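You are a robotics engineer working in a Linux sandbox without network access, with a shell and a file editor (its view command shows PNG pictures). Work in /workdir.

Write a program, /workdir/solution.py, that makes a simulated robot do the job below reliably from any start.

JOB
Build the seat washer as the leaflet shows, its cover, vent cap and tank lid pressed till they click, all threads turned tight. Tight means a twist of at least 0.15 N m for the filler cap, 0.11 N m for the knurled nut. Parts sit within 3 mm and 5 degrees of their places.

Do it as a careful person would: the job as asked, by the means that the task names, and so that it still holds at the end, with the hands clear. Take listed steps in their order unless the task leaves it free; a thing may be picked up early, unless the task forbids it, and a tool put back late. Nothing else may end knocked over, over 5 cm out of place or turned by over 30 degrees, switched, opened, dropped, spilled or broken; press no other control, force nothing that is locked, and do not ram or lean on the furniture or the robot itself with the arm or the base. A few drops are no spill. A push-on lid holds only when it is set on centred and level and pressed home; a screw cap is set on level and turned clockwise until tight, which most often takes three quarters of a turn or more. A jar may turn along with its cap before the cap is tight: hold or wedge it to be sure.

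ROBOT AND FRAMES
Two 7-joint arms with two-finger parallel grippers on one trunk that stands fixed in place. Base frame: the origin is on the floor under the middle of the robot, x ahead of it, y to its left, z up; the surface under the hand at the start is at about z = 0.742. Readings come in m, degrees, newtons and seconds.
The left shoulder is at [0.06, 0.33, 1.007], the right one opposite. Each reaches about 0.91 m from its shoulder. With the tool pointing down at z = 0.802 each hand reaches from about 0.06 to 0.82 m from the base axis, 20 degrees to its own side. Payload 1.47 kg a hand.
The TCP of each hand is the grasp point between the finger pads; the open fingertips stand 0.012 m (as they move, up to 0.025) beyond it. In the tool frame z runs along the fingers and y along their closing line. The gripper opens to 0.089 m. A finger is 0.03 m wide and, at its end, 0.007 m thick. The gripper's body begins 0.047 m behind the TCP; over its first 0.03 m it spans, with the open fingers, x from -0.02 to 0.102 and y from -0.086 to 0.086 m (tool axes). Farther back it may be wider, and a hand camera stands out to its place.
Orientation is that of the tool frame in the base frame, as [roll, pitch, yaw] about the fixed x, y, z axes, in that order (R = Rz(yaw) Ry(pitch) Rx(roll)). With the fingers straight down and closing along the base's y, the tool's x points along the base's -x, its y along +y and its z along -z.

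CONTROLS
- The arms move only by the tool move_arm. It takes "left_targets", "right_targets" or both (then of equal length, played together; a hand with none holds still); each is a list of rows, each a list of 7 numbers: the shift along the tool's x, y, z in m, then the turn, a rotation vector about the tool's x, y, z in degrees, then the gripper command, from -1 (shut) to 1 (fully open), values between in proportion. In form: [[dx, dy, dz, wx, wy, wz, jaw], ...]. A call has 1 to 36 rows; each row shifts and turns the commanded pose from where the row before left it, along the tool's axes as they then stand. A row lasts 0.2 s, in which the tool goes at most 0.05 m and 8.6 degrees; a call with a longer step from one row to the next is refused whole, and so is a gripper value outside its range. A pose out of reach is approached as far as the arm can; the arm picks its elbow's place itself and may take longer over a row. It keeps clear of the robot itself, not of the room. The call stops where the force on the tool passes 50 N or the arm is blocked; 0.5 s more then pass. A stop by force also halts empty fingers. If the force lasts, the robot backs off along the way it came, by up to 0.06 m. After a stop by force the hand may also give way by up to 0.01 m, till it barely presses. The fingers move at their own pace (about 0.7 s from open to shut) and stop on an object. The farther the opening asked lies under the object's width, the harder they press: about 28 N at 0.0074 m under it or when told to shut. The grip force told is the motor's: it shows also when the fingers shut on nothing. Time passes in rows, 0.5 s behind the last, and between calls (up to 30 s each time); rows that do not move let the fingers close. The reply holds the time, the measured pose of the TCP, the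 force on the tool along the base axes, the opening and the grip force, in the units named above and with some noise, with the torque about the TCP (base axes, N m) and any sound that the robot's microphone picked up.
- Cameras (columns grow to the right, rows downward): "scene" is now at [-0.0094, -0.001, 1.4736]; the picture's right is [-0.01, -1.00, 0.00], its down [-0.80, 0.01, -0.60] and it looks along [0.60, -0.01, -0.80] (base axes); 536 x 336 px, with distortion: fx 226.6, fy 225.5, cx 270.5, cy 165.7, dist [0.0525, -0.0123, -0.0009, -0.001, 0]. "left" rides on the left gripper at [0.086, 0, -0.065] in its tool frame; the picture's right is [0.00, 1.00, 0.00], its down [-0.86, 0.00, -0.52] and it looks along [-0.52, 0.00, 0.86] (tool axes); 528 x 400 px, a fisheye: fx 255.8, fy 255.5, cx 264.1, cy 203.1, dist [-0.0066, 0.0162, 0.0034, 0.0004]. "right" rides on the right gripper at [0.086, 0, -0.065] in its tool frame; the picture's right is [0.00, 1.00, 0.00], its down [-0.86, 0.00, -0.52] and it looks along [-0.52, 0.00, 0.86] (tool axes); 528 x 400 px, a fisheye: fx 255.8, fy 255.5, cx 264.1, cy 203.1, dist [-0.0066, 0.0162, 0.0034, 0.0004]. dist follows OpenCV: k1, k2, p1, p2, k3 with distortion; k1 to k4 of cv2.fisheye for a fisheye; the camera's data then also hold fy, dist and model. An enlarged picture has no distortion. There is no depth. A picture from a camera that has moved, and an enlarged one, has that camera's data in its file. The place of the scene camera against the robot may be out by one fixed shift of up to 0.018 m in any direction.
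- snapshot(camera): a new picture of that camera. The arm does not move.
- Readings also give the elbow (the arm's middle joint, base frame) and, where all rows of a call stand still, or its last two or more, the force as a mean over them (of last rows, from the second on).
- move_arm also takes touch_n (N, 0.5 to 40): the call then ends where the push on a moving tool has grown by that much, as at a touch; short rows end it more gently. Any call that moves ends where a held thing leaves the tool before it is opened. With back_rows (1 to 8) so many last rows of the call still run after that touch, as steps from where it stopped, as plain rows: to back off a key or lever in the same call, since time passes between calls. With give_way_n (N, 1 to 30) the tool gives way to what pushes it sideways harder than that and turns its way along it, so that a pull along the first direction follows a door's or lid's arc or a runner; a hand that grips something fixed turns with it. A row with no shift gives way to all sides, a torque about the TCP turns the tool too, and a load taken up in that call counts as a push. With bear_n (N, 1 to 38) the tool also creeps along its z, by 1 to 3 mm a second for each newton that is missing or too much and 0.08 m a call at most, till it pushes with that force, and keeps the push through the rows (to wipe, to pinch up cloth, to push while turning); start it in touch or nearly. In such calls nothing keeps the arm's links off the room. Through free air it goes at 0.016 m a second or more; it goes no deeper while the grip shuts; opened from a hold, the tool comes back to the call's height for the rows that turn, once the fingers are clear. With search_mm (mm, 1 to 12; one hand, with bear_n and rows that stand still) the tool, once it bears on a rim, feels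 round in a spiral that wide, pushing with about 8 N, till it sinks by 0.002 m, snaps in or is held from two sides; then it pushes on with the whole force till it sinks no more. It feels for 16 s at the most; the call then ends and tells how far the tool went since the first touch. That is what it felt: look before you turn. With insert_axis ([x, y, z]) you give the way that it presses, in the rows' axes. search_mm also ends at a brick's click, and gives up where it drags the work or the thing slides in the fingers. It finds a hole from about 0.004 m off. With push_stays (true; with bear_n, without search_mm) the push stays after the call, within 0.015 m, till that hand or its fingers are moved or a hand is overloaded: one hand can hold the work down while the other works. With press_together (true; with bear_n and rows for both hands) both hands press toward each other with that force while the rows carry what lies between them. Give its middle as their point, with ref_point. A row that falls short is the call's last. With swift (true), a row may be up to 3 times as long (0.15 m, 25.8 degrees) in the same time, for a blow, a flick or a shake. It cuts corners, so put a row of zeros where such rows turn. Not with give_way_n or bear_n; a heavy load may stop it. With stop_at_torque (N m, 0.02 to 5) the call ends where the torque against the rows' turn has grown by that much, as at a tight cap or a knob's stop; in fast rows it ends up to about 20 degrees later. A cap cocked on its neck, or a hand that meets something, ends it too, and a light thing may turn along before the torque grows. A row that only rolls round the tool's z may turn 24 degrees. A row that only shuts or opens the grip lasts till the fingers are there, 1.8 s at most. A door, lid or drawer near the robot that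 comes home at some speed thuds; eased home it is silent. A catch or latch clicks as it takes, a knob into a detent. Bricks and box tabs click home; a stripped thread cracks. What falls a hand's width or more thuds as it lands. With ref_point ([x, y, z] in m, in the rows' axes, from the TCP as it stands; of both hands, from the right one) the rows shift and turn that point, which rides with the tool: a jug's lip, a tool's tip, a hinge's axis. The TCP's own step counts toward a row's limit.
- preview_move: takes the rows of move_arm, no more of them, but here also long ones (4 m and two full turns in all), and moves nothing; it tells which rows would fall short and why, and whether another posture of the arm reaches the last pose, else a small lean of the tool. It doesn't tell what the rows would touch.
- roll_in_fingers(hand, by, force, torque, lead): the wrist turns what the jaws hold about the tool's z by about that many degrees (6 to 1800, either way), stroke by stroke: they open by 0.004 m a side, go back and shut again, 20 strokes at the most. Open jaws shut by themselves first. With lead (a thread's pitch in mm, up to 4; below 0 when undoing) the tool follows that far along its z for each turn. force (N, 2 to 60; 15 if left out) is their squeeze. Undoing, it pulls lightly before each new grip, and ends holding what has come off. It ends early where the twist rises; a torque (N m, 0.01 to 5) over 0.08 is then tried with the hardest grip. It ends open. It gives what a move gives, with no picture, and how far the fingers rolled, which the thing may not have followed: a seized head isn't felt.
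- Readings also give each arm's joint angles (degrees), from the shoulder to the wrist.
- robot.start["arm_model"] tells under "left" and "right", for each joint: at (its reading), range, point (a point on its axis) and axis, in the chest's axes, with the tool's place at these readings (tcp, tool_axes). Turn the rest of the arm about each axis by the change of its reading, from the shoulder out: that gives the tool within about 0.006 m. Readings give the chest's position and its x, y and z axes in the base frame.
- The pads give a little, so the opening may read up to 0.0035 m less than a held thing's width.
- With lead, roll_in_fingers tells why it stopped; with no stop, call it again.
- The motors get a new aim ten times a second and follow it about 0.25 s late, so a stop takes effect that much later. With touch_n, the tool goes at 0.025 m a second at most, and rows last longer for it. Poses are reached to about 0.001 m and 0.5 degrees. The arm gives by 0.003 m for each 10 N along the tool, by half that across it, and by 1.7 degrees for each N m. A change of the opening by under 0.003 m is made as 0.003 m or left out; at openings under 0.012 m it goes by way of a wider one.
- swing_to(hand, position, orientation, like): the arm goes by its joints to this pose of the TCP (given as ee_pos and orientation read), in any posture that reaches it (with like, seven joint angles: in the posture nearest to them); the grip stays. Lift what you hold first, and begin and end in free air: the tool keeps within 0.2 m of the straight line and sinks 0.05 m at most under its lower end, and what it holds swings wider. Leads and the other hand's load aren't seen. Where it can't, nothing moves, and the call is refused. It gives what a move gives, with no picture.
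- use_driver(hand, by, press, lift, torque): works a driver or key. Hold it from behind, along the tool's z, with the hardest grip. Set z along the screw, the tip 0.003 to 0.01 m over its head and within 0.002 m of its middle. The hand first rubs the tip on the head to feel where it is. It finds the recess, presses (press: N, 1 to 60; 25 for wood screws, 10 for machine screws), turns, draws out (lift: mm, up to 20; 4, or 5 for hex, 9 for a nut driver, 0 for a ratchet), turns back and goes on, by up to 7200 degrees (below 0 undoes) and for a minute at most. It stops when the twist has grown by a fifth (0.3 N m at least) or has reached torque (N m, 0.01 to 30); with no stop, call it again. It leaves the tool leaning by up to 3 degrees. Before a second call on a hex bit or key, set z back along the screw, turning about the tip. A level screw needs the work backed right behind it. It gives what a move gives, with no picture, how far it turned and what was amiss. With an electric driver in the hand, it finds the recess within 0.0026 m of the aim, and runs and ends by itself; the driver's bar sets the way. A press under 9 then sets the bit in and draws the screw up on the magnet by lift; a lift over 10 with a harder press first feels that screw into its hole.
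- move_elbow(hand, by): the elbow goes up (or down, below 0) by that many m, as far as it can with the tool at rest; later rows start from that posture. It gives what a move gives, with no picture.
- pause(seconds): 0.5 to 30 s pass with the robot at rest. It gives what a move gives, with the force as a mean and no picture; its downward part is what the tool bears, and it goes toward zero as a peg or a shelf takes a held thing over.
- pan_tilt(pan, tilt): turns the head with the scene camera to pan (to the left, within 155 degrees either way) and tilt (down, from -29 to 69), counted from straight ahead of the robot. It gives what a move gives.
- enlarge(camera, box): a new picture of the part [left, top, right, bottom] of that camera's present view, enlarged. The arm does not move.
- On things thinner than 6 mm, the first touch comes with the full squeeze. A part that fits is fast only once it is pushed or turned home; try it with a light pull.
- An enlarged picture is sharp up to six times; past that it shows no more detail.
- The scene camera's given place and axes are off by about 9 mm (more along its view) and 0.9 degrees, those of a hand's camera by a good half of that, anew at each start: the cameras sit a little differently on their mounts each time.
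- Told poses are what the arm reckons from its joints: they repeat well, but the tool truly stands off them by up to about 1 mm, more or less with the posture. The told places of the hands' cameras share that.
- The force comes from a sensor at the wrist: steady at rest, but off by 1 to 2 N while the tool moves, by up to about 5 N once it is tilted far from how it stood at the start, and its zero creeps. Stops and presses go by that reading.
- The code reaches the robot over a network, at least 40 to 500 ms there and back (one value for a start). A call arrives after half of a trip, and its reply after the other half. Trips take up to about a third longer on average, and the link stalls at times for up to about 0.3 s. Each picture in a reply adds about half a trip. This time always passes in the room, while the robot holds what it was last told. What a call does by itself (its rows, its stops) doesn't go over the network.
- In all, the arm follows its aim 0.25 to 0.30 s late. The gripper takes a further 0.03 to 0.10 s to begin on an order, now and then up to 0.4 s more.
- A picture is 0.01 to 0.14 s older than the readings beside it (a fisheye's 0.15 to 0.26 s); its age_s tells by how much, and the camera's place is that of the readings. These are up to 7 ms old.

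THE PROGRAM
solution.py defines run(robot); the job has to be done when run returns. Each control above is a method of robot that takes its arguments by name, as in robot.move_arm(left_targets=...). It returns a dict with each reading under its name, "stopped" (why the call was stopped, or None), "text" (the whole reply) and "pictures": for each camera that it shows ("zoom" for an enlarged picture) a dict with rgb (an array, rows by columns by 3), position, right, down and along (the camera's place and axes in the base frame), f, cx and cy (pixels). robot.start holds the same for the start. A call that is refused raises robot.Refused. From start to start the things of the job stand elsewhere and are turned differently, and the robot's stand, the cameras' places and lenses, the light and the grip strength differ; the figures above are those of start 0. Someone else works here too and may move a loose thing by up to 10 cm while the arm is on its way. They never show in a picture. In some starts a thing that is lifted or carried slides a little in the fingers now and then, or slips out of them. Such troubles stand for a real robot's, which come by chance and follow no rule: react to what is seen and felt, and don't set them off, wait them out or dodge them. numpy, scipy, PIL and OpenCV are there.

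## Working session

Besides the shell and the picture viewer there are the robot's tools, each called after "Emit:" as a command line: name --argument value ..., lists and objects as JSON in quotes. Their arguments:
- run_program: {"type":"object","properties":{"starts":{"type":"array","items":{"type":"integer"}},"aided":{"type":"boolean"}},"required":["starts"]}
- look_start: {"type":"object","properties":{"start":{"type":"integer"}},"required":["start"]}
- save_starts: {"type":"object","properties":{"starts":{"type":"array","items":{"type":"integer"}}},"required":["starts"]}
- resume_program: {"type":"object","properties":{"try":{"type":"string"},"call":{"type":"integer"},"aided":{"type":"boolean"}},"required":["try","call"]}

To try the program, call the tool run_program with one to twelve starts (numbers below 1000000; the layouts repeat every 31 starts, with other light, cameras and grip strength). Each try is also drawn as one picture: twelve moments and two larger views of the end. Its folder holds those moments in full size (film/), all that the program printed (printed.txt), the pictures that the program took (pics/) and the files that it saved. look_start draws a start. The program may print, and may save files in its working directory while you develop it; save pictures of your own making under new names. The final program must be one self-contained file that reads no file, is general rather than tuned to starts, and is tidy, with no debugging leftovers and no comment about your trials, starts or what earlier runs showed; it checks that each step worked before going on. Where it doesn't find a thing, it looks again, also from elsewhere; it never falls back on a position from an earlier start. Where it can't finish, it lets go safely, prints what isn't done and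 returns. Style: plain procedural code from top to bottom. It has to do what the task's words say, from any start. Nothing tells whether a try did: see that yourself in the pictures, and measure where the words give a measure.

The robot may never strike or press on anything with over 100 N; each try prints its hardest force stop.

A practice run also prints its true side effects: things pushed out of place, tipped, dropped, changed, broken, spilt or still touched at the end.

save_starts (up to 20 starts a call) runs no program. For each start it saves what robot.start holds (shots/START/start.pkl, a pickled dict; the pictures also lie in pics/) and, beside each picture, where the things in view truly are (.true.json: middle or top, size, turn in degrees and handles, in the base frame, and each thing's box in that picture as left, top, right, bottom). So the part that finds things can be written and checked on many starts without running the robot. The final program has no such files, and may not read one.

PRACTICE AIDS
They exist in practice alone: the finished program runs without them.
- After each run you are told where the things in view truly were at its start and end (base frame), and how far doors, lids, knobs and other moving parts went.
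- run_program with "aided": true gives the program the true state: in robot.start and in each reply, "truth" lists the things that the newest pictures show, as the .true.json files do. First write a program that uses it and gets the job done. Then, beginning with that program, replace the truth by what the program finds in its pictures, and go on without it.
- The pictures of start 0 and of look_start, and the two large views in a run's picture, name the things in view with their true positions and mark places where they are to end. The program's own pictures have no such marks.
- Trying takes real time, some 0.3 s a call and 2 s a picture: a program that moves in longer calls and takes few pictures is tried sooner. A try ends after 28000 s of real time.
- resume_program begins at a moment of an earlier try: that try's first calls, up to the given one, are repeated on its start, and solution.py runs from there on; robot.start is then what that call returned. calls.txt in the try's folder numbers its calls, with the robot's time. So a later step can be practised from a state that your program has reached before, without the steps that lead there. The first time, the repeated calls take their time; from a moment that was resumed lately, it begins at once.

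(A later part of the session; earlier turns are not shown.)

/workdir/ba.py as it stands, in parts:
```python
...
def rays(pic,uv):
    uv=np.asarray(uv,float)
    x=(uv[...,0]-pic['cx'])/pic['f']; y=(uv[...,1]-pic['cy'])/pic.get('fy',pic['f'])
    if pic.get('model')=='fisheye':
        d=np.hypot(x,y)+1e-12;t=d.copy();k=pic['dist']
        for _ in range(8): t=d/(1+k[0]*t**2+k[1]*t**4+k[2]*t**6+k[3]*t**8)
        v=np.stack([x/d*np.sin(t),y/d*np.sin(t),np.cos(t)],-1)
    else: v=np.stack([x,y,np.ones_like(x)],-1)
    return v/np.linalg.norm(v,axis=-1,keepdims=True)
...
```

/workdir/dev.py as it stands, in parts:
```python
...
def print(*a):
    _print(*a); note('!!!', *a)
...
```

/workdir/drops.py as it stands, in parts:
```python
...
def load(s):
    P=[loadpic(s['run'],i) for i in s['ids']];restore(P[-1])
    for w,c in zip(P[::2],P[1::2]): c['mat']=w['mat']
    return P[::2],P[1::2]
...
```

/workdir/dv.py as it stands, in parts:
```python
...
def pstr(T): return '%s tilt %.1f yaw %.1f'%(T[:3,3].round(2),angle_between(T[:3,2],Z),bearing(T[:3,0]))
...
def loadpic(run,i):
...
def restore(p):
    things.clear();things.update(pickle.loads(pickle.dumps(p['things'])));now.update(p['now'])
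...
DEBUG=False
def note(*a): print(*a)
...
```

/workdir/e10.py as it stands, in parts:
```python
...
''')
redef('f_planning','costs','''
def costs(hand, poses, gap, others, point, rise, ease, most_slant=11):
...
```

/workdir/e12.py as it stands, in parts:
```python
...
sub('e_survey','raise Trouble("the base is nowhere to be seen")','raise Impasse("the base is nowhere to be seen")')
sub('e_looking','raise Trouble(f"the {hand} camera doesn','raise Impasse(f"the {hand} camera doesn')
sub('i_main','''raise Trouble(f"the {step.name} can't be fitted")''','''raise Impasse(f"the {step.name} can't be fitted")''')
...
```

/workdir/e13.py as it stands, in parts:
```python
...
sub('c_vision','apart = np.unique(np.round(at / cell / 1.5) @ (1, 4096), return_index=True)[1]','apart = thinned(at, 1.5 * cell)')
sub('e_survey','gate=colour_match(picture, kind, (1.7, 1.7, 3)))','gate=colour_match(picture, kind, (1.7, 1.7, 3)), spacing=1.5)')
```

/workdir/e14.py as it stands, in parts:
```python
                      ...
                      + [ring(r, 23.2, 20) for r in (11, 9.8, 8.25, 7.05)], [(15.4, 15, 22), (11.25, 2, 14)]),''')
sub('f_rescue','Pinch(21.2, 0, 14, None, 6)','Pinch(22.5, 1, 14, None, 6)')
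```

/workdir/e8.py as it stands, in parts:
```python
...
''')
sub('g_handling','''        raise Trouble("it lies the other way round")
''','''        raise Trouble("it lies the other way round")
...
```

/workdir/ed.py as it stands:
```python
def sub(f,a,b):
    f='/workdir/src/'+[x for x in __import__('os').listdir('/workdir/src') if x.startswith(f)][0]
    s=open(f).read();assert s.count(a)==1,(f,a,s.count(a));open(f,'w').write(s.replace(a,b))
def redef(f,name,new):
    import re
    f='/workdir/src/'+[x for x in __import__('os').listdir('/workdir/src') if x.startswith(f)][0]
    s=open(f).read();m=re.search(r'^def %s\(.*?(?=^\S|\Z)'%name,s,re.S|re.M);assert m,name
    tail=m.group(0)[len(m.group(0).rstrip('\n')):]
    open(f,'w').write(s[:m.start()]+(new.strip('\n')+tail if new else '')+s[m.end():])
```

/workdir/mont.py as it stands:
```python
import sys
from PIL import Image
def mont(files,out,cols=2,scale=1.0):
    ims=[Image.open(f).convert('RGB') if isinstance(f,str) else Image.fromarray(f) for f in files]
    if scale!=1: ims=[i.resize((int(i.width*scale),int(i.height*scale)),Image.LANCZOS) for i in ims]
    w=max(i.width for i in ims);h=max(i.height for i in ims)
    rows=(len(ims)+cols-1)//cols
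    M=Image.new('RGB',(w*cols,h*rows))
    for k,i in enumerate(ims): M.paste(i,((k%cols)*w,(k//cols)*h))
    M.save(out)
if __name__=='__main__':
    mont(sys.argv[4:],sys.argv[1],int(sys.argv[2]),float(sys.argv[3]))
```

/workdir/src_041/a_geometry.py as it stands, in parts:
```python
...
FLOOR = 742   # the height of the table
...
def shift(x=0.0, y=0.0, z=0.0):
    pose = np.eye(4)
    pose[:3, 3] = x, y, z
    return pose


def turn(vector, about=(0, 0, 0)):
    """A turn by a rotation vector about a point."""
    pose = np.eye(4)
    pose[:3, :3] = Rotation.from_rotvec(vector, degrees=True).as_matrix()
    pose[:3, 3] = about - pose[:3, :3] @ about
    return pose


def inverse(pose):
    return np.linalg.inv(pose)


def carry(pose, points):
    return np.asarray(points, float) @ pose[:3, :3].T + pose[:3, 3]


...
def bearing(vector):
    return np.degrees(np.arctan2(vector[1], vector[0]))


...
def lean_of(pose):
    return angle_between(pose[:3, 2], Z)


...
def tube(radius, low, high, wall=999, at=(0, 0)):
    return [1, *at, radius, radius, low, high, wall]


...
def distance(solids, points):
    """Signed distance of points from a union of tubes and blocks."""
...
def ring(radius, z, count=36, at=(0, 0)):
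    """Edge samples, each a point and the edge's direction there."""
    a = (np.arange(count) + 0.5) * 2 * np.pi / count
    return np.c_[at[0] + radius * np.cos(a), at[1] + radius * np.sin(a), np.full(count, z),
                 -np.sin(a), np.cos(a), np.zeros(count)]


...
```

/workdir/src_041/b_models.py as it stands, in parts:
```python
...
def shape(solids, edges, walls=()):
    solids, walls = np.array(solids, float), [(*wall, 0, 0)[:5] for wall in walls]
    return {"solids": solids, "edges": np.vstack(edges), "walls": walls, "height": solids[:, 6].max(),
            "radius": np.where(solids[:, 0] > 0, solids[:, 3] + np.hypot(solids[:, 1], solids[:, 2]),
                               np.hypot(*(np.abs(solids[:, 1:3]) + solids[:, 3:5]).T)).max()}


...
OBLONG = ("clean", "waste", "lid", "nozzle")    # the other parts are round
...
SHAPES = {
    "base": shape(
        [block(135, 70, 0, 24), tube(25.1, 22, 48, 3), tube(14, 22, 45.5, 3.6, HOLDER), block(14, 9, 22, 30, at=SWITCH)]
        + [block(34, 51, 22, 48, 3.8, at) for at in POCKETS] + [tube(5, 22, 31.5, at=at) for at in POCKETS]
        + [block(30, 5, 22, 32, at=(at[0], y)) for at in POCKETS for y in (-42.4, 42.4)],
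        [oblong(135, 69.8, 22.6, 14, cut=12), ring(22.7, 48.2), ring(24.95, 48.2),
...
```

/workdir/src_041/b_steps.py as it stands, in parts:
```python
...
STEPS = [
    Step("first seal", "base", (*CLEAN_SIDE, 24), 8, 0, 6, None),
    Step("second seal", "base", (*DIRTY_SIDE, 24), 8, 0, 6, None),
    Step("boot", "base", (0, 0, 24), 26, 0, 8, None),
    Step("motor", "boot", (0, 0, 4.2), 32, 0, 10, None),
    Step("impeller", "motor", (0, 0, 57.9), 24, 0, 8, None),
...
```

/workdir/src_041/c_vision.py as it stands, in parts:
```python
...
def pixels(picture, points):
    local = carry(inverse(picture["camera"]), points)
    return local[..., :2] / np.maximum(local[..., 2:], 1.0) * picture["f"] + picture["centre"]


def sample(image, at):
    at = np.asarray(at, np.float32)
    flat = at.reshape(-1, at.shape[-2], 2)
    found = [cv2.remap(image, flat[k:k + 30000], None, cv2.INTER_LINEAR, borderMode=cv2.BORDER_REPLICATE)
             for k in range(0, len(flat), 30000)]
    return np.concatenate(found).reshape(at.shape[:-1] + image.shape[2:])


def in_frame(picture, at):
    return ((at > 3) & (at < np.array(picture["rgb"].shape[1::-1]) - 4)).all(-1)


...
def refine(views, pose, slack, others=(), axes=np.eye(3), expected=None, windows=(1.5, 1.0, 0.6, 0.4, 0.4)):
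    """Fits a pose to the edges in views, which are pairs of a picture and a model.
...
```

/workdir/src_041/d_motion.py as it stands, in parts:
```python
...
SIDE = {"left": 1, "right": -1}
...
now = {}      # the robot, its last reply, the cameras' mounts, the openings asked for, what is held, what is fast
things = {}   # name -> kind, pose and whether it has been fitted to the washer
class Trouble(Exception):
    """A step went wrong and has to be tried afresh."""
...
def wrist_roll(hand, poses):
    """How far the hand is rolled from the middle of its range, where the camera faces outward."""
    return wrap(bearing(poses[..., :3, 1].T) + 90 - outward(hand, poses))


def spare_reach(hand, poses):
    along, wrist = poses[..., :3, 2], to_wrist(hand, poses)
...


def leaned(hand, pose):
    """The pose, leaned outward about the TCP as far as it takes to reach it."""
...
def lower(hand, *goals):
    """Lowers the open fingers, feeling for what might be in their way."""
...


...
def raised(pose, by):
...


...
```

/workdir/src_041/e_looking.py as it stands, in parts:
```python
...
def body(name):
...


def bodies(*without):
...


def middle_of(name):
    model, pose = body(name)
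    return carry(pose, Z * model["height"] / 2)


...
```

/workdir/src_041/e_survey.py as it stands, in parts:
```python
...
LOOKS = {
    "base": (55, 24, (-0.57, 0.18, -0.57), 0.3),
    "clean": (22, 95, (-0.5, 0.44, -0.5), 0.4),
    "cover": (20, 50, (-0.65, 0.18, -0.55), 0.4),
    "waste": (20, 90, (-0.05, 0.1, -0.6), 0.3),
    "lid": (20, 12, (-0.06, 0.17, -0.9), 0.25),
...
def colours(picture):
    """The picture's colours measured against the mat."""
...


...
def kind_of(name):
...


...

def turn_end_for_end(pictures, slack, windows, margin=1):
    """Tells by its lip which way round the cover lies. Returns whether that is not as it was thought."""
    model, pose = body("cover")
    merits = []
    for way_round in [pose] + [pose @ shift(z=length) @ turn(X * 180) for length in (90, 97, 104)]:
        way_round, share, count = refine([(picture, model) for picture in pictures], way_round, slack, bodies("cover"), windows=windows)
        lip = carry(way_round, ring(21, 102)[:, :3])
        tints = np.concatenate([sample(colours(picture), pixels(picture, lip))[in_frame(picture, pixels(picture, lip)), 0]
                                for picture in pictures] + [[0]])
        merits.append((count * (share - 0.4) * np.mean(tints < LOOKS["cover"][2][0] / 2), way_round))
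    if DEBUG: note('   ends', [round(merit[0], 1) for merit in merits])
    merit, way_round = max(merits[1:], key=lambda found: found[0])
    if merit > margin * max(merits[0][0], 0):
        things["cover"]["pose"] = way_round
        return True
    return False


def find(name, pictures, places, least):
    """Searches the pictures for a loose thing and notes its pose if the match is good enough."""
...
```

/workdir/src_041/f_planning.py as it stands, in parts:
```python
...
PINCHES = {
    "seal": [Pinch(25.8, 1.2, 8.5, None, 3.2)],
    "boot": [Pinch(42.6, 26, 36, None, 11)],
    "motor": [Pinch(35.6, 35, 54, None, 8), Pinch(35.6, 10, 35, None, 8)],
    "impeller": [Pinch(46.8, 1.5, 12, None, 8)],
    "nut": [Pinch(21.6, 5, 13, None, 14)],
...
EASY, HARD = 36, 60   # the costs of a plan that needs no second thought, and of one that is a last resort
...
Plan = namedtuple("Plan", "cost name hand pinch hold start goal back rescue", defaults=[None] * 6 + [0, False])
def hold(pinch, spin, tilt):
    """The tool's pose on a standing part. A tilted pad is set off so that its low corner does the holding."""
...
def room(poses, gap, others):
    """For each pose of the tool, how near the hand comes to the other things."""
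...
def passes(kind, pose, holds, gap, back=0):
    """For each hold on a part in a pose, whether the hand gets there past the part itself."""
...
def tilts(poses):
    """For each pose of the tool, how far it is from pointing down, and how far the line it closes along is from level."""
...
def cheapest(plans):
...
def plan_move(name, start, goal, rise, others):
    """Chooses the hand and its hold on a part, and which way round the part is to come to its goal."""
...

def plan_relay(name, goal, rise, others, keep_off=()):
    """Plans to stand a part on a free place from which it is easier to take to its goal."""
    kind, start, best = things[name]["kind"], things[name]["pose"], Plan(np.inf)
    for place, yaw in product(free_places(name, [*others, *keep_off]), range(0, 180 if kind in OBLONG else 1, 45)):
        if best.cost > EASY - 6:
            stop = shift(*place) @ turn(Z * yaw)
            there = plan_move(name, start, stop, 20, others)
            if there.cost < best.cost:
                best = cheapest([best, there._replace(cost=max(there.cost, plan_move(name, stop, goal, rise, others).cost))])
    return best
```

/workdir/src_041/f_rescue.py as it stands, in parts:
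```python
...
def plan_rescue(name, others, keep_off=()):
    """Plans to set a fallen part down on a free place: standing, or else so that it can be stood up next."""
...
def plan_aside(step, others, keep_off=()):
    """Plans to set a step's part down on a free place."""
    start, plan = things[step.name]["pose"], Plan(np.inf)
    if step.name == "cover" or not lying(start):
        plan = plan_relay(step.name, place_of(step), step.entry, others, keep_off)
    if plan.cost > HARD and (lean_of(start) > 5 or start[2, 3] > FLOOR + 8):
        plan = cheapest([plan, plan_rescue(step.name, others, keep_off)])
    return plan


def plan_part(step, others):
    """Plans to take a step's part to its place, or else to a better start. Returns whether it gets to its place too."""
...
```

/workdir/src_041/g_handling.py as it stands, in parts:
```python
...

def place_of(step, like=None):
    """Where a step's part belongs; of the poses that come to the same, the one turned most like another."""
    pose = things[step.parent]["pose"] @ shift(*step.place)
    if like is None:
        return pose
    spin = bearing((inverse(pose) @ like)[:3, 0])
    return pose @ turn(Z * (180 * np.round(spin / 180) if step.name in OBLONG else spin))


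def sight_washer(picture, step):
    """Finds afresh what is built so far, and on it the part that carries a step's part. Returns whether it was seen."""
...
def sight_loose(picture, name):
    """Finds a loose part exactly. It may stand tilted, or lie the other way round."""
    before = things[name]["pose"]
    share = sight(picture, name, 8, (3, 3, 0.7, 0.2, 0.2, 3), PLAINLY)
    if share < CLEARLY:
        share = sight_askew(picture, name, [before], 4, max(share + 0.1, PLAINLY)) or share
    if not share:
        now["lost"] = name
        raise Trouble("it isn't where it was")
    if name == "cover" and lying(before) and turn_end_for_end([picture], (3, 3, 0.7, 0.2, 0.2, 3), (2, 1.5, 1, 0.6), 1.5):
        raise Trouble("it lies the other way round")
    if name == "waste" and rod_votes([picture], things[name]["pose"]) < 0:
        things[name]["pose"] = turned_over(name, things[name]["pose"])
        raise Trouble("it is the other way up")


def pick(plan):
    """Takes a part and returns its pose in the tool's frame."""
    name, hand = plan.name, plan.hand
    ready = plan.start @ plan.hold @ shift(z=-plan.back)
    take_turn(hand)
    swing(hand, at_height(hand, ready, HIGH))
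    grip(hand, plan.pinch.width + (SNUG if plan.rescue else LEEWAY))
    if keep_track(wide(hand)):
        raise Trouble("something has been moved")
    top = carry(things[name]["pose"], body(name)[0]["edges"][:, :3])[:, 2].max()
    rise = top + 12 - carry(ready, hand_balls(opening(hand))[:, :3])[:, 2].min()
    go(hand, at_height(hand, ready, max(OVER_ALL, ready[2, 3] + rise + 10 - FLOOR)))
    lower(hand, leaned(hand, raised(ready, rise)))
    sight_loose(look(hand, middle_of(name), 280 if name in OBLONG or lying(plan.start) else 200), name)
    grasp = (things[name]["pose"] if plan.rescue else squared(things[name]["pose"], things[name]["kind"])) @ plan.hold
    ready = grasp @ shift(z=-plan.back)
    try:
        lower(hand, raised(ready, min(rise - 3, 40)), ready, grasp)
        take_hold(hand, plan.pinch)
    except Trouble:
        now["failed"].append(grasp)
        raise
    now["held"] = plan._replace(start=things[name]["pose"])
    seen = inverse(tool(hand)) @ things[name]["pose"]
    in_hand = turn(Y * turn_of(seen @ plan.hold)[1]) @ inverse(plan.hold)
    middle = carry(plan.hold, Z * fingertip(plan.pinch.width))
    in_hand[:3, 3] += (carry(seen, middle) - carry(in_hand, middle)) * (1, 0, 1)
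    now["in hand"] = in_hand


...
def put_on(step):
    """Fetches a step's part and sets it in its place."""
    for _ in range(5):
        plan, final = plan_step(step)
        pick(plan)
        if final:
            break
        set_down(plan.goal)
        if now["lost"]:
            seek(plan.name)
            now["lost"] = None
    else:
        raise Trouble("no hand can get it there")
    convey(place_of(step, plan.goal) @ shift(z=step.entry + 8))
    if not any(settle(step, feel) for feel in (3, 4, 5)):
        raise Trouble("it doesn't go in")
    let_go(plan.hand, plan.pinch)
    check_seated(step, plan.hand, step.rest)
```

View /workdir/v.png

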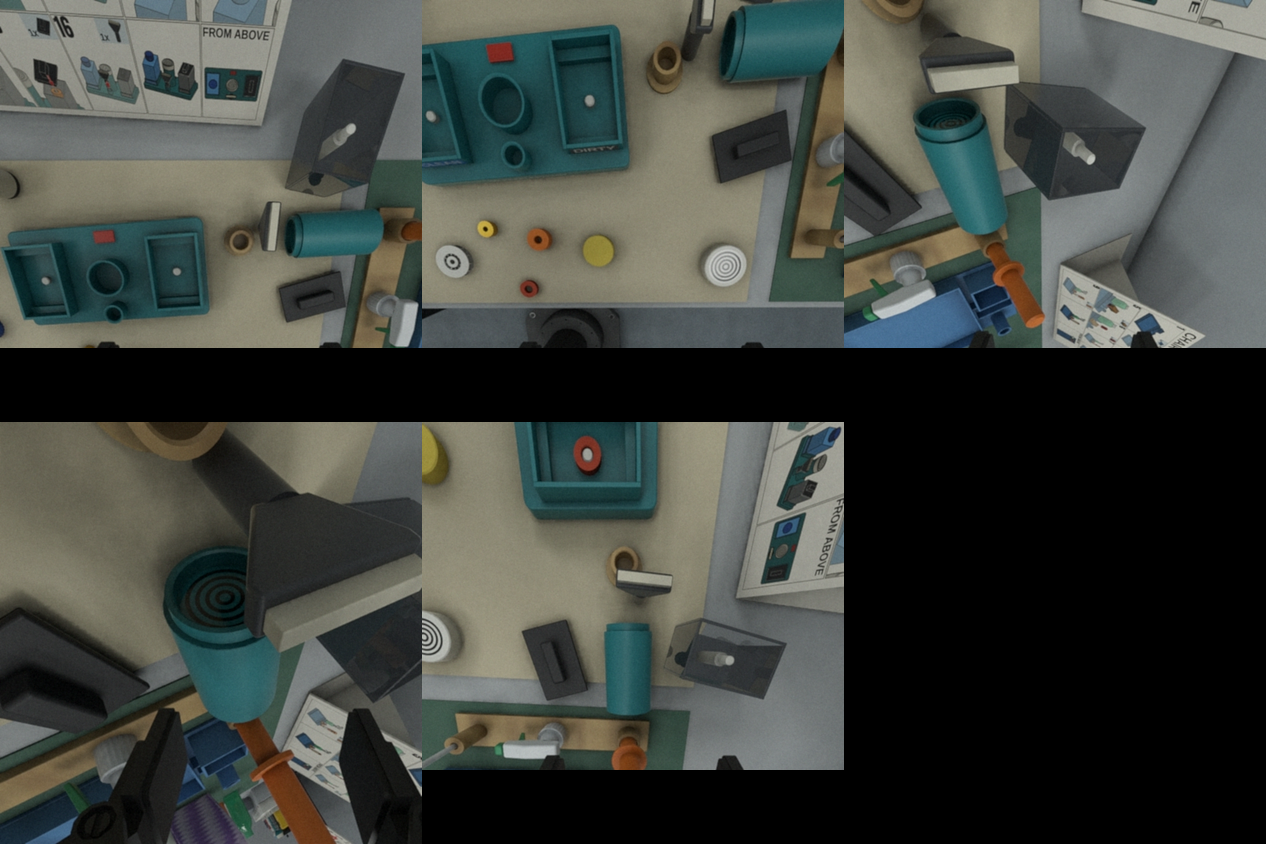

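```bash
cd /workdir; export OMP_NUM_THREADS=1; for r in runs/041_start*; do echo $r $(grep -E "ends|other way|PLAN cover" $r/log.txt | head -7 | sed -e 's/np.float64//g' -e 's/PLAN cover//' -e 's/pinch 58//' -e 's/ to .*//' | tr '\n' '|' | cut -c1-420); done; grep -E "sight cover" runs/041_start1[789]/log.txt | head -12 | cut -c1-200
```

```text
runs/041_start16 ends [(127.6), (-0.9), (67.7), (27.0)]| RELAY 34 right back 30 tilt 60 from [ 708. -504. 771.] roll 91| ends [(25.7), (8.0), (43.8), (20.8)]|!!! cover: it lies the other way round| final 46 right back 0 tilt 75 from [ 703. -407. 772.] roll 112| final 46 right back 0 tilt 75 from [ 703. -407. 772.] roll 112| final 46 right back 0 tilt 75 from [ 703. -407. 772.] roll 112|
runs/041_start17 ends [(157.9), (-0.2), (32.7), (63.3)]| final 19 right back 0 tilt 60 from [ 445. -226. 771.] roll -40| ends [(52.7), (22.2), (45.5), (26.1)]| final 19 right back 0 tilt 60 from [ 448. -229. 771.] roll -35| ends [(52.2), (20.2), (51.4), (34.8)]|
runs/041_start18 ends [(205.6), (-0.0), (19.3), (66.7)]| final 25 right back 0 tilt 75 from [ 487. -117. 771.] roll -29| ends [(59.3), (25.1), (48.5), (14.6)]|
runs/041_start19 ends [(132.8), (-0.0), (0.0), (88.4)]| final 19 right back 0 tilt 45 from [523. -98. 771.] roll -60| ends [(47.3), (1.8), (24.1), (8.0)]|
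runs/041_start20 ends [(253.0), (0.9), (47.2), (131.7)]| final 37 right back 0 tilt 75 from [ 641. -331. 771.] roll 100| ends [(63.1), (27.8), (56.2), (24.1)]| final 33 right back 0 tilt 75 from [ 640. -332. 771.] roll 101| ends [(65.8), (17.1), (58.2), (20.2)]|
runs/041_start21 ends [(135.1), (-1.5), (28.1), (42.6)]| final 20 right back 0 tilt 60 from [ 442. -201. 771.] roll 39| ends [(53.2), (25.5), (51.8), (35.2)]|
runs/041_start22 ends [(208.1), (-4.8), (33.8), (79.1)]| final 19 right back 0 tilt 45 from [582. -31. 771.] roll 42| ends [(52.7), (2.5), (24.2), (12.5)]|
runs/041_start23 ends [(127.8), (-8.4), (-4.2), (47.0)]| final 19 right back 0 tilt 60 from [586. 23. 771.] roll 97| ends [(51.9), (20.2), (50.4), (30.0)]|
runs/041_start24 ends [(151.5), (-1.4), (31.5), (40.6)]| final 20 right back 0 tilt 75 from [ 403. -165. 771.] roll 3| ends [(60.8), (16.3), (58.2), (19.5)]|
runs/041_start25 ends [(92.4), (-0.0), (13.5), (35.3)]| final 27 right back 0 tilt 75 from [ 446. -234. 771.] roll -10| ends [(67.3), (12.3), (40.1), (16.3)]|
runs/041_start26 ends [(92.6), (-4.5), (4.3), (101.0)]| final 22 right back 0 tilt 60 from [ 537. -390. 769.] roll -121| ends [(32.6), (5.1), (59.0), (19.1)]|!!! cover: it lies the other way round| final 20 right back 0 tilt 75 from [ 566. -290. 771.] roll -95| ends [(63.3), (19.5), (54.1), (20.6)]|
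runs/041_start27 ends [(163.1), (-0.8), (45.9), (50.9)]| final 21 right back 0 tilt 75 from [ 377. -183. 771.] roll -20| ends [(56.6), (15.4), (56.2), (14.6)]|
runs/041_start17/log.txt:   sight cover 0.79 d[0.06 0.72 1.04] r[ 0.27  0.27 -0.01] [ 444.94 -224.9   771.94] tilt 90.4 yaw 136.0
runs/041_start17/log.txt:   sight cover 0.79 d[ 0.57 -0.51  0.78] r[0.12 0.13 0.15] [ 448.35 -229.51  771.65] tilt 90.2 yaw 45.1
runs/041_start17/log.txt:   sight cover 0.76 d[-0.94  0.22 -0.55] r[0.26 0.3  0.  ] [ 641.14 -122.35  766.87] tilt 0.5 yaw 178.5
runs/041_start17/log.txt:   sight cover 0.78 d[-0.18  0.06  0.03] r[ 0.09 -0.1   0.  ] [ 642.09 -122.47  767.99] tilt 0.1 yaw 178.4
runs/041_start17/log.txt:   sight cover 0.84 d[ 0.54  0.32 -0.03] r[ 0.26 -0.31  0.  ] [ 642.36 -122.46  766.28] tilt 0.3 yaw 178.4
runs/041_start17/log.txt:   sight cover 0.92 d[0.53 0.25 0.09] r[ 0.2  -0.27  0.  ] [ 642.47 -122.31  766.56] tilt 0.3 yaw 178.4
runs/041_start17/log.txt:   sight cover 0.94 d[ 0.48  0.22 -0.03] r[ 0.16 -0.25  0.  ] [ 642.34 -122.29  766.29] tilt 0.2 yaw 178.4
runs/041_start17/log.txt:   sight cover 0.84 d[ 0.4   0.21 -0.04] r[ 0.16 -0.01 -0.  ] [ 642.23 -122.52  766.63] tilt 0.1 yaw 178.5
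runs/041_start17/log.txt:   sight cover 0.86 d[ 0.47  0.07 -0.02] r[-0.01 -0.48  0.  ] [ 642.48 -122.36  766.45] tilt 0.5 yaw 178.5
runs/041_start18/log.txt:   sight cover 0.78 d[-2.2  -0.73  0.45] r[ 0.08  0.41 -0.21] [ 484.65 -117.25  771.35] tilt 90.4 yaw 168.7
runs/041_start18/log.txt:   sight cover 0.77 d[-0.1   0.23 -0.04] r[ 0.26 -0.04 -0.  ] [697.56 -20.81 767.  ] tilt 0.3 yaw 14.1
runs/041_start18/log.txt:   sight cover 0.68 d[ 0.48  0.45 -0.01] r[ 0.39 -0.4  -0.  ] [698.83 -20.14 767.39] tilt 0.7 yaw 13.9
```

```bash
cd /workdir; export OMP_NUM_THREADS=1; python3 - <<'EOF'
exec(open('dv.py').read())
def crop(run,i,c,half=130,sc=2):
    p=loadpic(run,i);x,y=pixels(p,np.array(c,float)).astype(int);im=(np.sqrt(p['rgb']/255.)*255).astype(np.uint8)
    return cv2.resize(im[max(y-half,0):y+half,max(x-half,0):x+half],None,fx=sc,fy=sc,interpolation=cv2.INTER_CUBIC)
import re
def closeid(run,n=0):
    L=open('runs/%s/log.txt'%run).read();return int(re.findall(r'#(\d+) picture \w+\n   sight cover',L)[n])
ims=[crop('041_start16',22,(705,-451,771),90,2.8),crop('041_start16',256,(705,-451,771),90,2.8),crop('041_start16',252,(705,-420,771),130,2),
 crop('041_start26',closeid('041_start26'),(551,-341,771),170,1.5),crop('041_start26',closeid('041_start26',1),(551,-341,771),170,1.5),crop('041_start17',closeid('041_start17'),(483,-262,771),170,1.5)]
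mont(ims,'v.png',3,0.8)
EOF
```

```text
(no output)
```

View /workdir/v.png

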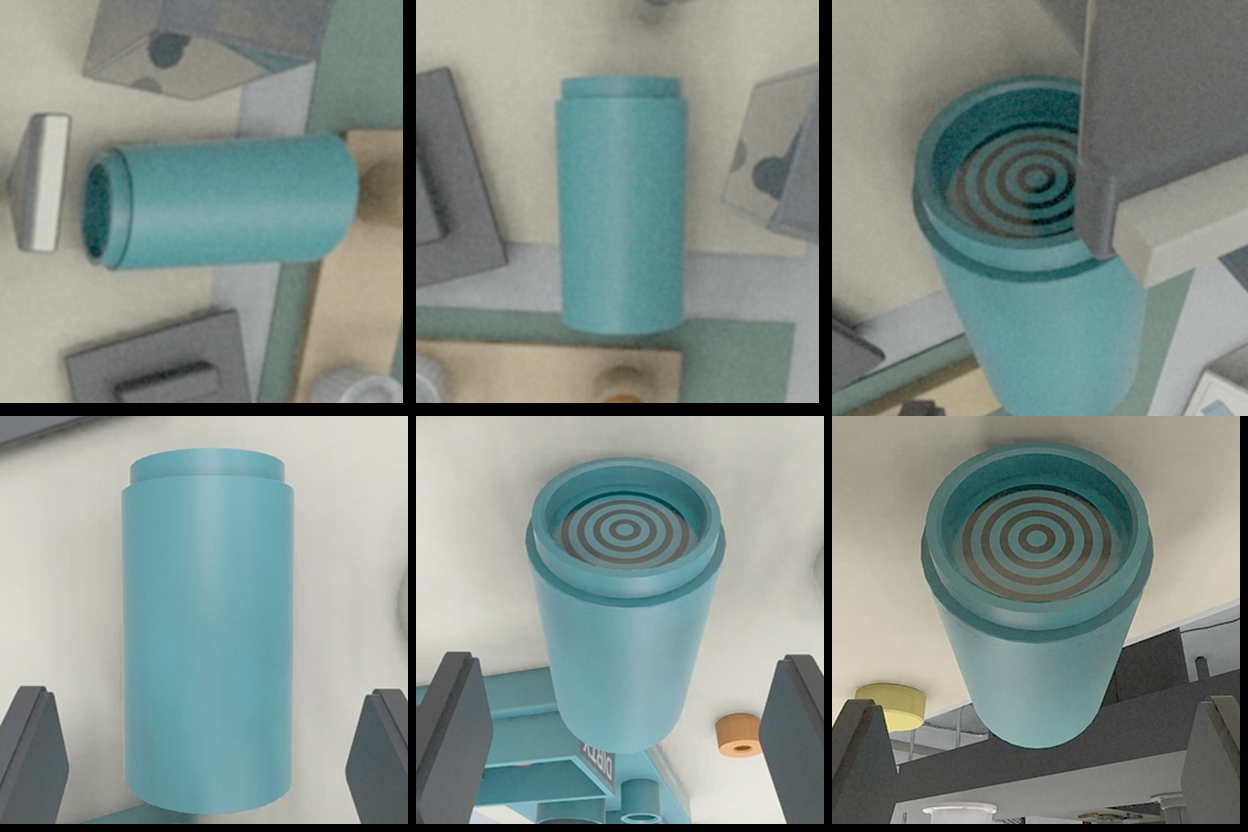

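```bash
cd /workdir; export OMP_NUM_THREADS=1; cat > t59.py <<'EOF'
exec(open('dv.py').read())
import re
D=[]
for f in sorted(glob.glob('runs/03[4578]*/log.txt')+glob.glob('runs/041*/log.txt')):
    L=open(f).read();run=f.split('/')[1]
    for m in re.finditer(r'#(\d+) picture \w+\n   sight cover (\S+) .* tilt (8\d|9\d)\.\d.*\n((?:.*\n){0,4})',L):
        flipped='other way round' in m.group(4)
        if run=='041_start16': flipped=False
        if float(m.group(2))>0: D.append((run,int(m.group(1)),flipped))
print(len(D),[d for d in D if d[2]]);pickle.dump(D,open('/tmp/ends.pkl','wb'))
pics=[];poses=[]
for run,i,fl in D[-12:]:
    if fl: continue
    p=loadpic(run,i);pose=[T for n,T in p['marks'] if n=='cover'][0]
    if (p['camera'][:3,3]-carry(pose,Z*104))@pose[:3,2]>50 and run!='041_start16': pics.append(p);poses.append(pose)
print(len(pics))
for z in (94,95,96,97):
    rs=np.arange(1,23,0.1);prof=0
    for p,pose in zip(pics,poses):
        eye=carry(inverse(pose),p['camera'][:3,3]);a=np.arctan2(eye[1],eye[0])+np.pi+np.radians(np.arange(-100,101,5))
        P=np.stack([rs[:,None]*np.cos(a),rs[:,None]*np.sin(a),np.full((len(rs),len(a)),z)],-1)
        c=sample(colours(p),pixels(p,carry(pose,P)))[...,0].mean(1);prof=prof+c/len(pics)
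    d=np.gradient(prof);k=[j for j in range(1,len(d)-1) if abs(d[j])>abs(d[j-1]) and abs(d[j])>=abs(d[j+1]) and abs(d[j])>.3*abs(d).max()]
    print(z,'%.3f'%np.abs(d).mean(),rs[k].round(1))
EOF
python3 t59.py
```

```text
58 [('034_start8', 257, True), ('037_start11', 309, True), ('037_start11', 316, True), ('037_start40', 307, True), ('037_start40', 315, True), ('037_start6', 301, True), ('037_start6', 335, True), ('037_start6', 369, True), ('037_start6', 403, True), ('041_start26', 271, True)]
9
94 0.005 [19.8]
95 0.009 [ 2.9  5.2  7.8  9.9 12.6 14.6 18.9]
96 0.012 [ 2.9  4.6  7.6  9.3 12.3 14.3 18.3]
97 0.012 [ 2.4  4.2  7.2  8.9 11.7 13.7 18.4]
```

```bash
cd /workdir; export OMP_NUM_THREADS=1; cat > t60.py <<'EOF'
exec(open('dv.py').read())
D=pickle.load(open('/tmp/ends.pkl','rb'))
M=SHAPES['cover']
GR=shape(M['solids'],[M['edges']]+[ring(r,96.4,24) for r in (7.4,9.1,12,14)],[w[:3] for w in M['walls']])
def merits(pictures,model,pose,slack,windows,tint):
    out=[]
    for way_round in [pose] + [pose @ shift(z=length) @ turn(X * 180) for length in (90, 97, 104)]:
        way_round, share, count = refine([(picture, model) for picture in pictures], way_round, slack, bodies("cover"), windows=windows)
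        lip = carry(way_round, ring(21, 102)[:, :3])
        tints = np.concatenate([sample(colours(picture), pixels(picture, lip))[in_frame(picture, pixels(picture, lip)), 0] for picture in pictures] + [[0]])
        out.append((count*(share-.4),np.mean(tints < LOOKS["cover"][2][0] / 2)))
    return out
for run,i,fl in D[int(sys.argv[1])::2]:
    p=loadpic(run,i);restore(p);pose=[T for n,T in p['marks'] if n=='cover'][0]
    m=merits([p],GR,pose,(3, 3, 0.7, 0.2, 0.2, 3), (2, 1.5, 1, 0.6),1)
    print(run,i,'FLIP' if fl else '    ',' '.join('%4.0f*%.2f'%x for x in m),' ratio %.2f'%(max(a*b for a,b in m[1:])/max(m[0][0]*m[0][1],1)))
EOF
python3 t60.py 0 > /tmp/a0 & python3 t60.py 1 > /tmp/a1; wait; sort -k1,1 /tmp/a0 /tmp/a1 | awk '$NF>0.62 || /FLIP/'; cat /tmp/a0 /tmp/a1 | wc -l
```

```text
034_start8 257 FLIP   18*0.97    3*0.41   13*0.59   57*0.97  ratio 3.20
037_start11 309 FLIP  120*0.76   35*0.97   54*0.97   36*0.97  ratio 0.58
037_start11 316 FLIP   16*0.97   12*0.97   32*0.97   59*0.97  ratio 3.59
037_start33 232        83*0.97    8*0.78   52*0.97   10*0.97  ratio 0.63
037_start40 307 FLIP  113*0.84   18*0.97   54*0.97   15*0.97  ratio 0.55
037_start40 315 FLIP   21*0.97   -1*0.46   11*0.65   59*0.97  ratio 2.77
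037_start6 301 FLIP  122*0.62   20*0.97   55*0.97   26*0.97  ratio 0.71
037_start6 335 FLIP  125*0.62   14*0.97   52*0.97   30*0.97  ratio 0.65
037_start6 369 FLIP  128*0.62   12*0.97   50*0.97   28*0.97  ratio 0.61
037_start6 403 FLIP  124*0.62   24*0.97   49*0.97   30*0.97  ratio 0.62
041_start16 252        84*0.49    8*0.97   45*0.97   21*0.97  ratio 1.07
041_start26 271 FLIP   40*0.81   10*0.49   61*0.97   20*0.97  ratio 1.81
58
```

```bash
cd /workdir; export OMP_NUM_THREADS=1; cat > e15.py <<'EOF'
exec(open('ed.py').read())
redef('e_survey','turn_end_for_end','''
def turn_end_for_end(pictures, slack, windows, margin=1):
    """Tells by its lip and its grille which way round the cover lies. Returns whether that is not as it was thought."""
    model, pose = body("cover")
    model = dict(model, edges=np.vstack([model["edges"]] + [ring(radius, 96.4, 24) for radius in (7.4, 9.1, 12, 14)]))
    merits = []
    for way_round in [pose] + [pose @ shift(z=length) @ turn(X * 180) for length in (90, 97, 104)]:
        way_round, share, count = refine([(picture, model) for picture in pictures], way_round, slack, bodies("cover"), windows=windows)
        lip = carry(way_round, ring(21, 102)[:, :3])
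        tints = np.concatenate([sample(colours(picture), pixels(picture, lip))[in_frame(picture, pixels(picture, lip)), 0]
                                for picture in pictures] + [[0]])
        merits.append((count * (share - 0.4) * min(np.mean(tints < LOOKS["cover"][2][0] / 2), 0.7), way_round))
    if DEBUG: note('   ends', [round(float(merit[0]), 1) for merit in merits])
    merit, way_round = max(merits[1:], key=lambda found: found[0])
    if merit > margin * max(merits[0][0], 0):
        things["cover"]["pose"] = way_round
        return True
    return False
''')
sub('g_handling','(2, 1.5, 1, 0.6), 1.5):','(2, 1.5, 1, 0.6), 1.2):')
sub('g_handling','''    lower(hand, leaned(hand, raised(ready, rise)))
    sight_loose(''','''    now["failed"].append(plan.start @ plan.hold)   # until it has worked
    lower(hand, leaned(hand, raised(ready, rise)))
    now["failed"].pop()
    sight_loose(''')
EOF
python3 e15.py; cat > t61.py <<'EOF'
exec(open('dv.py').read())
def state(run,tag):
    s=pickle.load(open('runs/%s/state_%s.pkl'%(run,tag),'rb'));things.clear();things.update(s['things']);now.update(s['now']);now['failed']=[]
if __name__=='__main__' and len(sys.argv)==1:
  for run,name in (('041_start22','cap'),('041_start20','nozzle')):
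    state(run,name);kind=name;others=bodies(name);start=things[name]['pose'];print(run,pstr(start),now['area'])
    for hand in SIDE:
      for pinch in PINCHES[kind]:
        for tilt in list(range(-60,61,10)):
            spins=np.arange(0,360,15) if pinch.closing is None else np.array([pinch.closing-90,pinch.closing+90])
            holds=np.array([hold(pinch,s,tilt) for s in spins]);P=start@holds
            reach=np.minimum(spare_reach(hand,P),spare_reach(hand,raised(P,40)));free=np.min([room(raised(P,b),pinch.width+18,others) for b in (0,20,40)],0)
            ok=(reach>4)&(np.abs(wrist_roll(hand,P))<150)
            if ok.any():
                k=np.argmax(np.where(ok,free,-99));print(hand,pinch.width,tilt,'n',ok.sum(),'free %.1f'%free[k],'spin',spins[k],'reach %.0f'%reach[k],'passes',passes(kind,start,holds[k:k+1],pinch.width+14)[0])
EOF
python3 t61.py
```

```text
041_start22 [803.04  52.92 742.  ] tilt 0.0 yaw 0.0 (array([ 446.66, -383.37]), array([866.43, 276.32]))
left 41.6 -60 n 5 free -31.3 spin 105 reach 24 passes True
left 41.6 -50 n 5 free -17.9 spin 105 reach 21 passes True
left 41.6 -40 n 5 free -16.0 spin 105 reach 12 passes True
left 41.6 -30 n 3 free -19.2 spin 120 reach 23 passes True
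left 41.6 20 n 4 free -14.0 spin 315 reach 9 passes True
left 41.6 30 n 7 free -19.2 spin 300 reach 23 passes True
left 41.6 40 n 8 free -16.0 spin 285 reach 12 passes True
left 41.6 50 n 8 free -17.9 spin 285 reach 21 passes True
left 41.6 60 n 8 free -11.6 spin 285 reach 24 passes True
right 41.6 -60 n 3 free -31.3 spin 240 reach 37 passes True
right 41.6 -50 n 3 free -27.3 spin 240 reach 28 passes True
right 41.6 -40 n 2 free -23.2 spin 240 reach 12 passes True
right 41.6 30 n 2 free -36.4 spin 30 reach 9 passes True
right 41.6 40 n 5 free -23.2 spin 60 reach 12 passes True
right 41.6 50 n 6 free -26.5 spin 60 reach 28 passes True
right 41.6 60 n 6 free -25.8 spin 60 reach 37 passes True
041_start20 [810.02   8.8  742.  ] tilt 0.0 yaw 103.1 (array([ 453.67, -436.18]), array([876.94, 266.69]))
left 54.2 -60 n 1 free -44.6 spin 90 reach 59 passes True
left 54.2 -50 n 1 free -38.0 spin 90 reach 47 passes True
left 54.2 -40 n 1 free -26.1 spin 90 reach 29 passes True
left 54.2 40 n 1 free -19.8 spin -90 reach 29 passes True
left 54.2 50 n 1 free -38.0 spin -90 reach 47 passes True
left 54.2 60 n 1 free -44.6 spin -90 reach 59 passes True
left 16.3 -60 n 1 free 3.3 spin 0 reach 14 passes True
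left 16.3 -50 n 1 free 0.9 spin 0 reach 6 passes True
left 16.3 50 n 1 free 0.9 spin 180 reach 6 passes True
left 16.3 60 n 1 free 3.3 spin 180 reach 14 passes True
right 54.2 30 n 1 free -8.1 spin -90 reach 19 passes True
right 54.2 40 n 1 free -19.8 spin -90 reach 50 passes True
right 54.2 50 n 1 free -38.0 spin -90 reach 69 passes True
right 54.2 60 n 1 free -44.6 spin -90 reach 79 passes True
```

```bash
cd /workdir; export OMP_NUM_THREADS=1; cat t10.py; cat > t62.py <<'EOF'
import sys;sys.argv.append('x');exec(open('t61.py').read())
for run,name in (('041_start22','cap'),('041_start20','nozzle')):
    state(run,name);t=time.time();p=plan_rescue(name,bodies(name));print(name,p.cost,p.hand,p.pinch,time.time()-t)
    if np.isfinite(p.cost): print(tilts((p.start@p.hold)[None]),pstr(p.goal),room((p.start@p.hold)[None],p.pinch.width+8,bodies(name)))
EOF
python3 t62.py
```

```text
exec(open('dv.py').read())
S=sys.argv[1:]
for s in S:
    th,now['area']=pickle.load(open('/tmp/found_%s.pkl'%s,'rb'));things.clear();things.update(th)
    out=[];t0=time.time()
    for st in STEPS:
        n=st[0];o=n.replace(' seal','')[:4]+':';big=0
        for k in range(5):
            try: p,final=plan_step(st)
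            except Trouble: o+='FAIL';big=1;break
            o+='%s%.0f%s%.0f%s'%('' if p.name==n else '('+p.name+')',p.cost,p.hand[0].upper(),angle_between(p.hold[:3,2],-Z),'RESCUE' if p.rescue else 'b'*PINCHES[things[p.name]['kind']].index(p.pinch))
            big|=p.cost>33 or not final or p.pinch!=PINCHES[things[p.name]['kind']][0] or n=='cover'
            if final:break
            things[p.name]['pose']=p.goal;o+='>'
        if big:out.append(o)
        things[n].update(pose=place_of(st),fitted=True)
    print(s,'%.0fs'%(time.time()-t0),' '.join(out),flush=True)
cap inf None None 0.7696840763092041
nozzle 31.057550167267568 left Pinch(width=16.3, low=52, high=79, closing=90, squeeze=8, breadth=14, offset=0) 0.6693704128265381
(array([45.]), array([0.])) [515.31 140.26 741.5 ] tilt 0.0 yaw 160.0 [13.07]
```

```bash
cd /workdir; export OMP_NUM_THREADS=1; cat > e16.py <<'EOF'
exec(open('ed.py').read())
redef('g_handling','place_of','''
def place_of(step, like=None):
    """Where a step's part belongs; of the poses that come to the same, the one turned most like another."""
    to_come = [earlier for earlier in STEPS if earlier.name == step.parent and not fitted(earlier.name)]
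    pose = (place_of(to_come[0]) if to_come else things[step.parent]["pose"]) @ shift(*step.place)
    if like is None:
        return pose
    spin = bearing((inverse(pose) @ like)[:3, 0])
    return pose @ turn(Z * (180 * np.round(spin / 180) if step.name in OBLONG else spin))
''')
sub('e_looking','''def middle_of(name):''','''def fitted(name):
    return name in things and things[name]["fitted"]


def middle_of(name):''')
sub('f_planning','''def plan_relay(name, goal, rise, others, keep_off=()):
    """Plans to stand a part on a free place from which it is easier to take to its goal."""
    kind, start, best = things[name]["kind"], things[name]["pose"], Plan(np.inf)
''','''def at_its_turn(step):
    """What will stand round a step's part when the steps before it are done."""
    to_come = [earlier for earlier in STEPS[:STEPS.index(step)] if not fitted(earlier.name)]
    return (bodies(step.name, *[earlier.name for earlier in to_come])
            + [(SHAPES[kind_of(earlier.name)], place_of(earlier)) for earlier in to_come])


def plan_relay(step, others, keep_off=()):
    """Plans to stand a step's part on a free place from which it is easier to take to its own."""
    name, then, best = step.name, at_its_turn(step), Plan(np.inf)
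    kind, start = things[name]["kind"], things[name]["pose"]
''')
sub('f_planning','''                best = cheapest([best, there._replace(cost=max(there.cost, plan_move(name, stop, goal, rise, others).cost))])''',
'''                onward = plan_move(name, stop, place_of(step), step.entry, then)
                best = cheapest([best, there._replace(cost=max(there.cost, onward.cost))])''')
sub('f_rescue','''plan = plan_relay(step.name, place_of(step), step.entry, others, keep_off)
    if plan.cost > HARD and (lean_of(start) > 5 or start[2, 3] > FLOOR + 8):''','''plan = plan_relay(step, others, keep_off)
    if plan.cost > HARD:''')
redef('f_rescue','plan_step','''
def plan_ahead(step):
    """Before the washer grows by a tall part: plans to fetch out any part that would be hard to get at behind it."""
    base, pose = body("base")
    for later in STEPS[STEPS.index(step) + 1:] if SHAPES[kind_of(step.name)]["height"] > 60 else []:
        if later.name in things and distance(base["solids"], carry(inverse(pose), middle_of(later.name))) < 120:
            cost = plan_part(later, at_its_turn(later))[0].cost
            if cost > HARD - 10:
                aside = plan_aside(later, bodies(later.name))
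                if aside.cost < min(cost - 15, HARD):
                    return aside
    return None


def plan_step(step):
    """The next move toward a step; where its part is hemmed in, that is to set a neighbour aside."""
    early = plan_ahead(step)
    if early:
        return early, False
    plan, final = plan_part(step, bodies(step.name))
    round_it = (shape([tube(90, 0, 100)], [ring(90, 0)]), shift(*middle_of(step.name)[:2], FLOOR))
    for later in STEPS[STEPS.index(step) + 1:]:
        if plan.cost > HARD and later.name in things and np.linalg.norm(middle_of(later.name) - middle_of(step.name)) < 190:
            without = plan_part(step, bodies(step.name, later.name))[0]
            if without.cost < plan.cost - 15:
                aside = plan_aside(later, bodies(later.name), [round_it])
                if aside.cost < plan.cost - 15:
                    plan, final = aside._replace(cost=max(aside.cost, without.cost)), False
    if not np.isfinite(plan.cost):
        now["lost"] = step.name
        raise Trouble("no hand can get at it")
    return plan, final
''')
sub('g_handling','''    for _ in range(5):
        plan, final = plan_step(step)''','''    for _ in range(8):
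        plan, final = plan_step(step)''')
EOF
python3 e16.py; sed -i 's/for k in range(5):/for k in range(8):/' t10.py; python3 - <<'EOF'
import pickle,glob
for r in glob.glob('/workdir/runs/041_*'):
    s=pickle.load(open(r+'/state_first_seal.pkl','rb'));pickle.dump((s['things'],s['now']['area']),open('/tmp/found_%s.pkl'%r.split('/')[-1],'wb'))
EOF
ls /tmp/found_*.pkl | sed 's/.*found_//;s/.pkl//' > /tmp/sets; python3 - <<'EOF'
S=open('/tmp/sets').read().split();seen={}
for s in S: seen[int(s.split('start')[1])%31]=s
L=[seen[k] for k in sorted(seen)];print(len(L));open('/tmp/s0','w').write(' '.join(L[::2]));open('/tmp/s1','w').write(' '.join(L[1::2]))
EOF
python3 t10.py $(cat /tmp/s0) > /tmp/a0 2>&1 & python3 t10.py $(cat /tmp/s1) > /tmp/a1 2>&1; wait; cat /tmp/a0 /tmp/a1
```

```text
28
036_start62 7s cove:7R0 wast:13R0b
036_start64 9s firs:36R8 cove:39R75RESCUE>8R0
036_start66 8s seco:27L16>27R0 cove:18R60 clea:13L0b
036_start68 18s cove:19L60 nozz:32R20b>18R8
035_start39 7s cove:20R60 wast:18R0b
038_start41 8s seco:33L8 cove:7R0 clea:16L0b wast:19R0b
036_start74 6s seco:33L0 cove:19R45 clea:10L0>10R0
035_start14 7s firs:36L12 cove:18L45 clea:13L0b wast:25R12b
041_start16 10s seco:39L20>26R0 cove:34R60RESCUE>8R0
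041_start18 6s seco:26L0>26R0 cove:25R75
041_start20 20s cove:33R75 lid:43R20b nozz:31L45RESCUE>19R8
041_start22 11s seco:26L0>26R0 moto:(cap)25L20>17R8 cove:19R45 nozz:18R0b>18L8
041_start24 6s seco:34L12 cove:20R75 clea:14L0b
041_start26 7s firs:26L16>26R0 seco:25L0>25R0 cove:22R60 nozz:34R8
036_start63 11s firs:29R0>29L8 seco:26L0>26R0 cove:19R60 clea:22L12b wast:26R12b nozz:18R0b>18L8
035_start34 13s firs:(clean)29L0>29L20>29R8 seco:27L8>27R0 cove:18R45
035_start36 10s firs:36L12 seco:40R12 nut:13L4>13R0 cove:29R75 wast:29R16b lid:27R12b
036_start69 5s seco:33R8 cove:18R45 cap:36L24
036_start71 10s firs:45L0>26L0 impe:45L28 cove:22R75 clea:13L0b
038_start42 6s firs:25L12>25L0 cove:18L60 clea:14L0b
035_start13 9s firs:33L12 seco:50L4>28R0 nut:42R24 cove:24R60 stra:33L16
036_start15 6s cove:17L45 clea:13L0b wast:16R0b
041_start17 6s seco:35R0 cove:19R60 clea:26L12b
041_start19 6s cove:19R45 clea:16L0b wast:14R0b
041_start21 10s cove:20R60 clea:13L0b nozz:29L12b>16L8
041_start23 20s firs:39L0>39R12 cove:19R60 clea:21L8>21R12b stra:21L8>21R12 cap:34R16 nozz:15L0b>15R8
041_start25 6s cove:28R75 clea:18L4b wast:14R0b
041_start27 7s seco:29L0>29R8 cove:21R75
```

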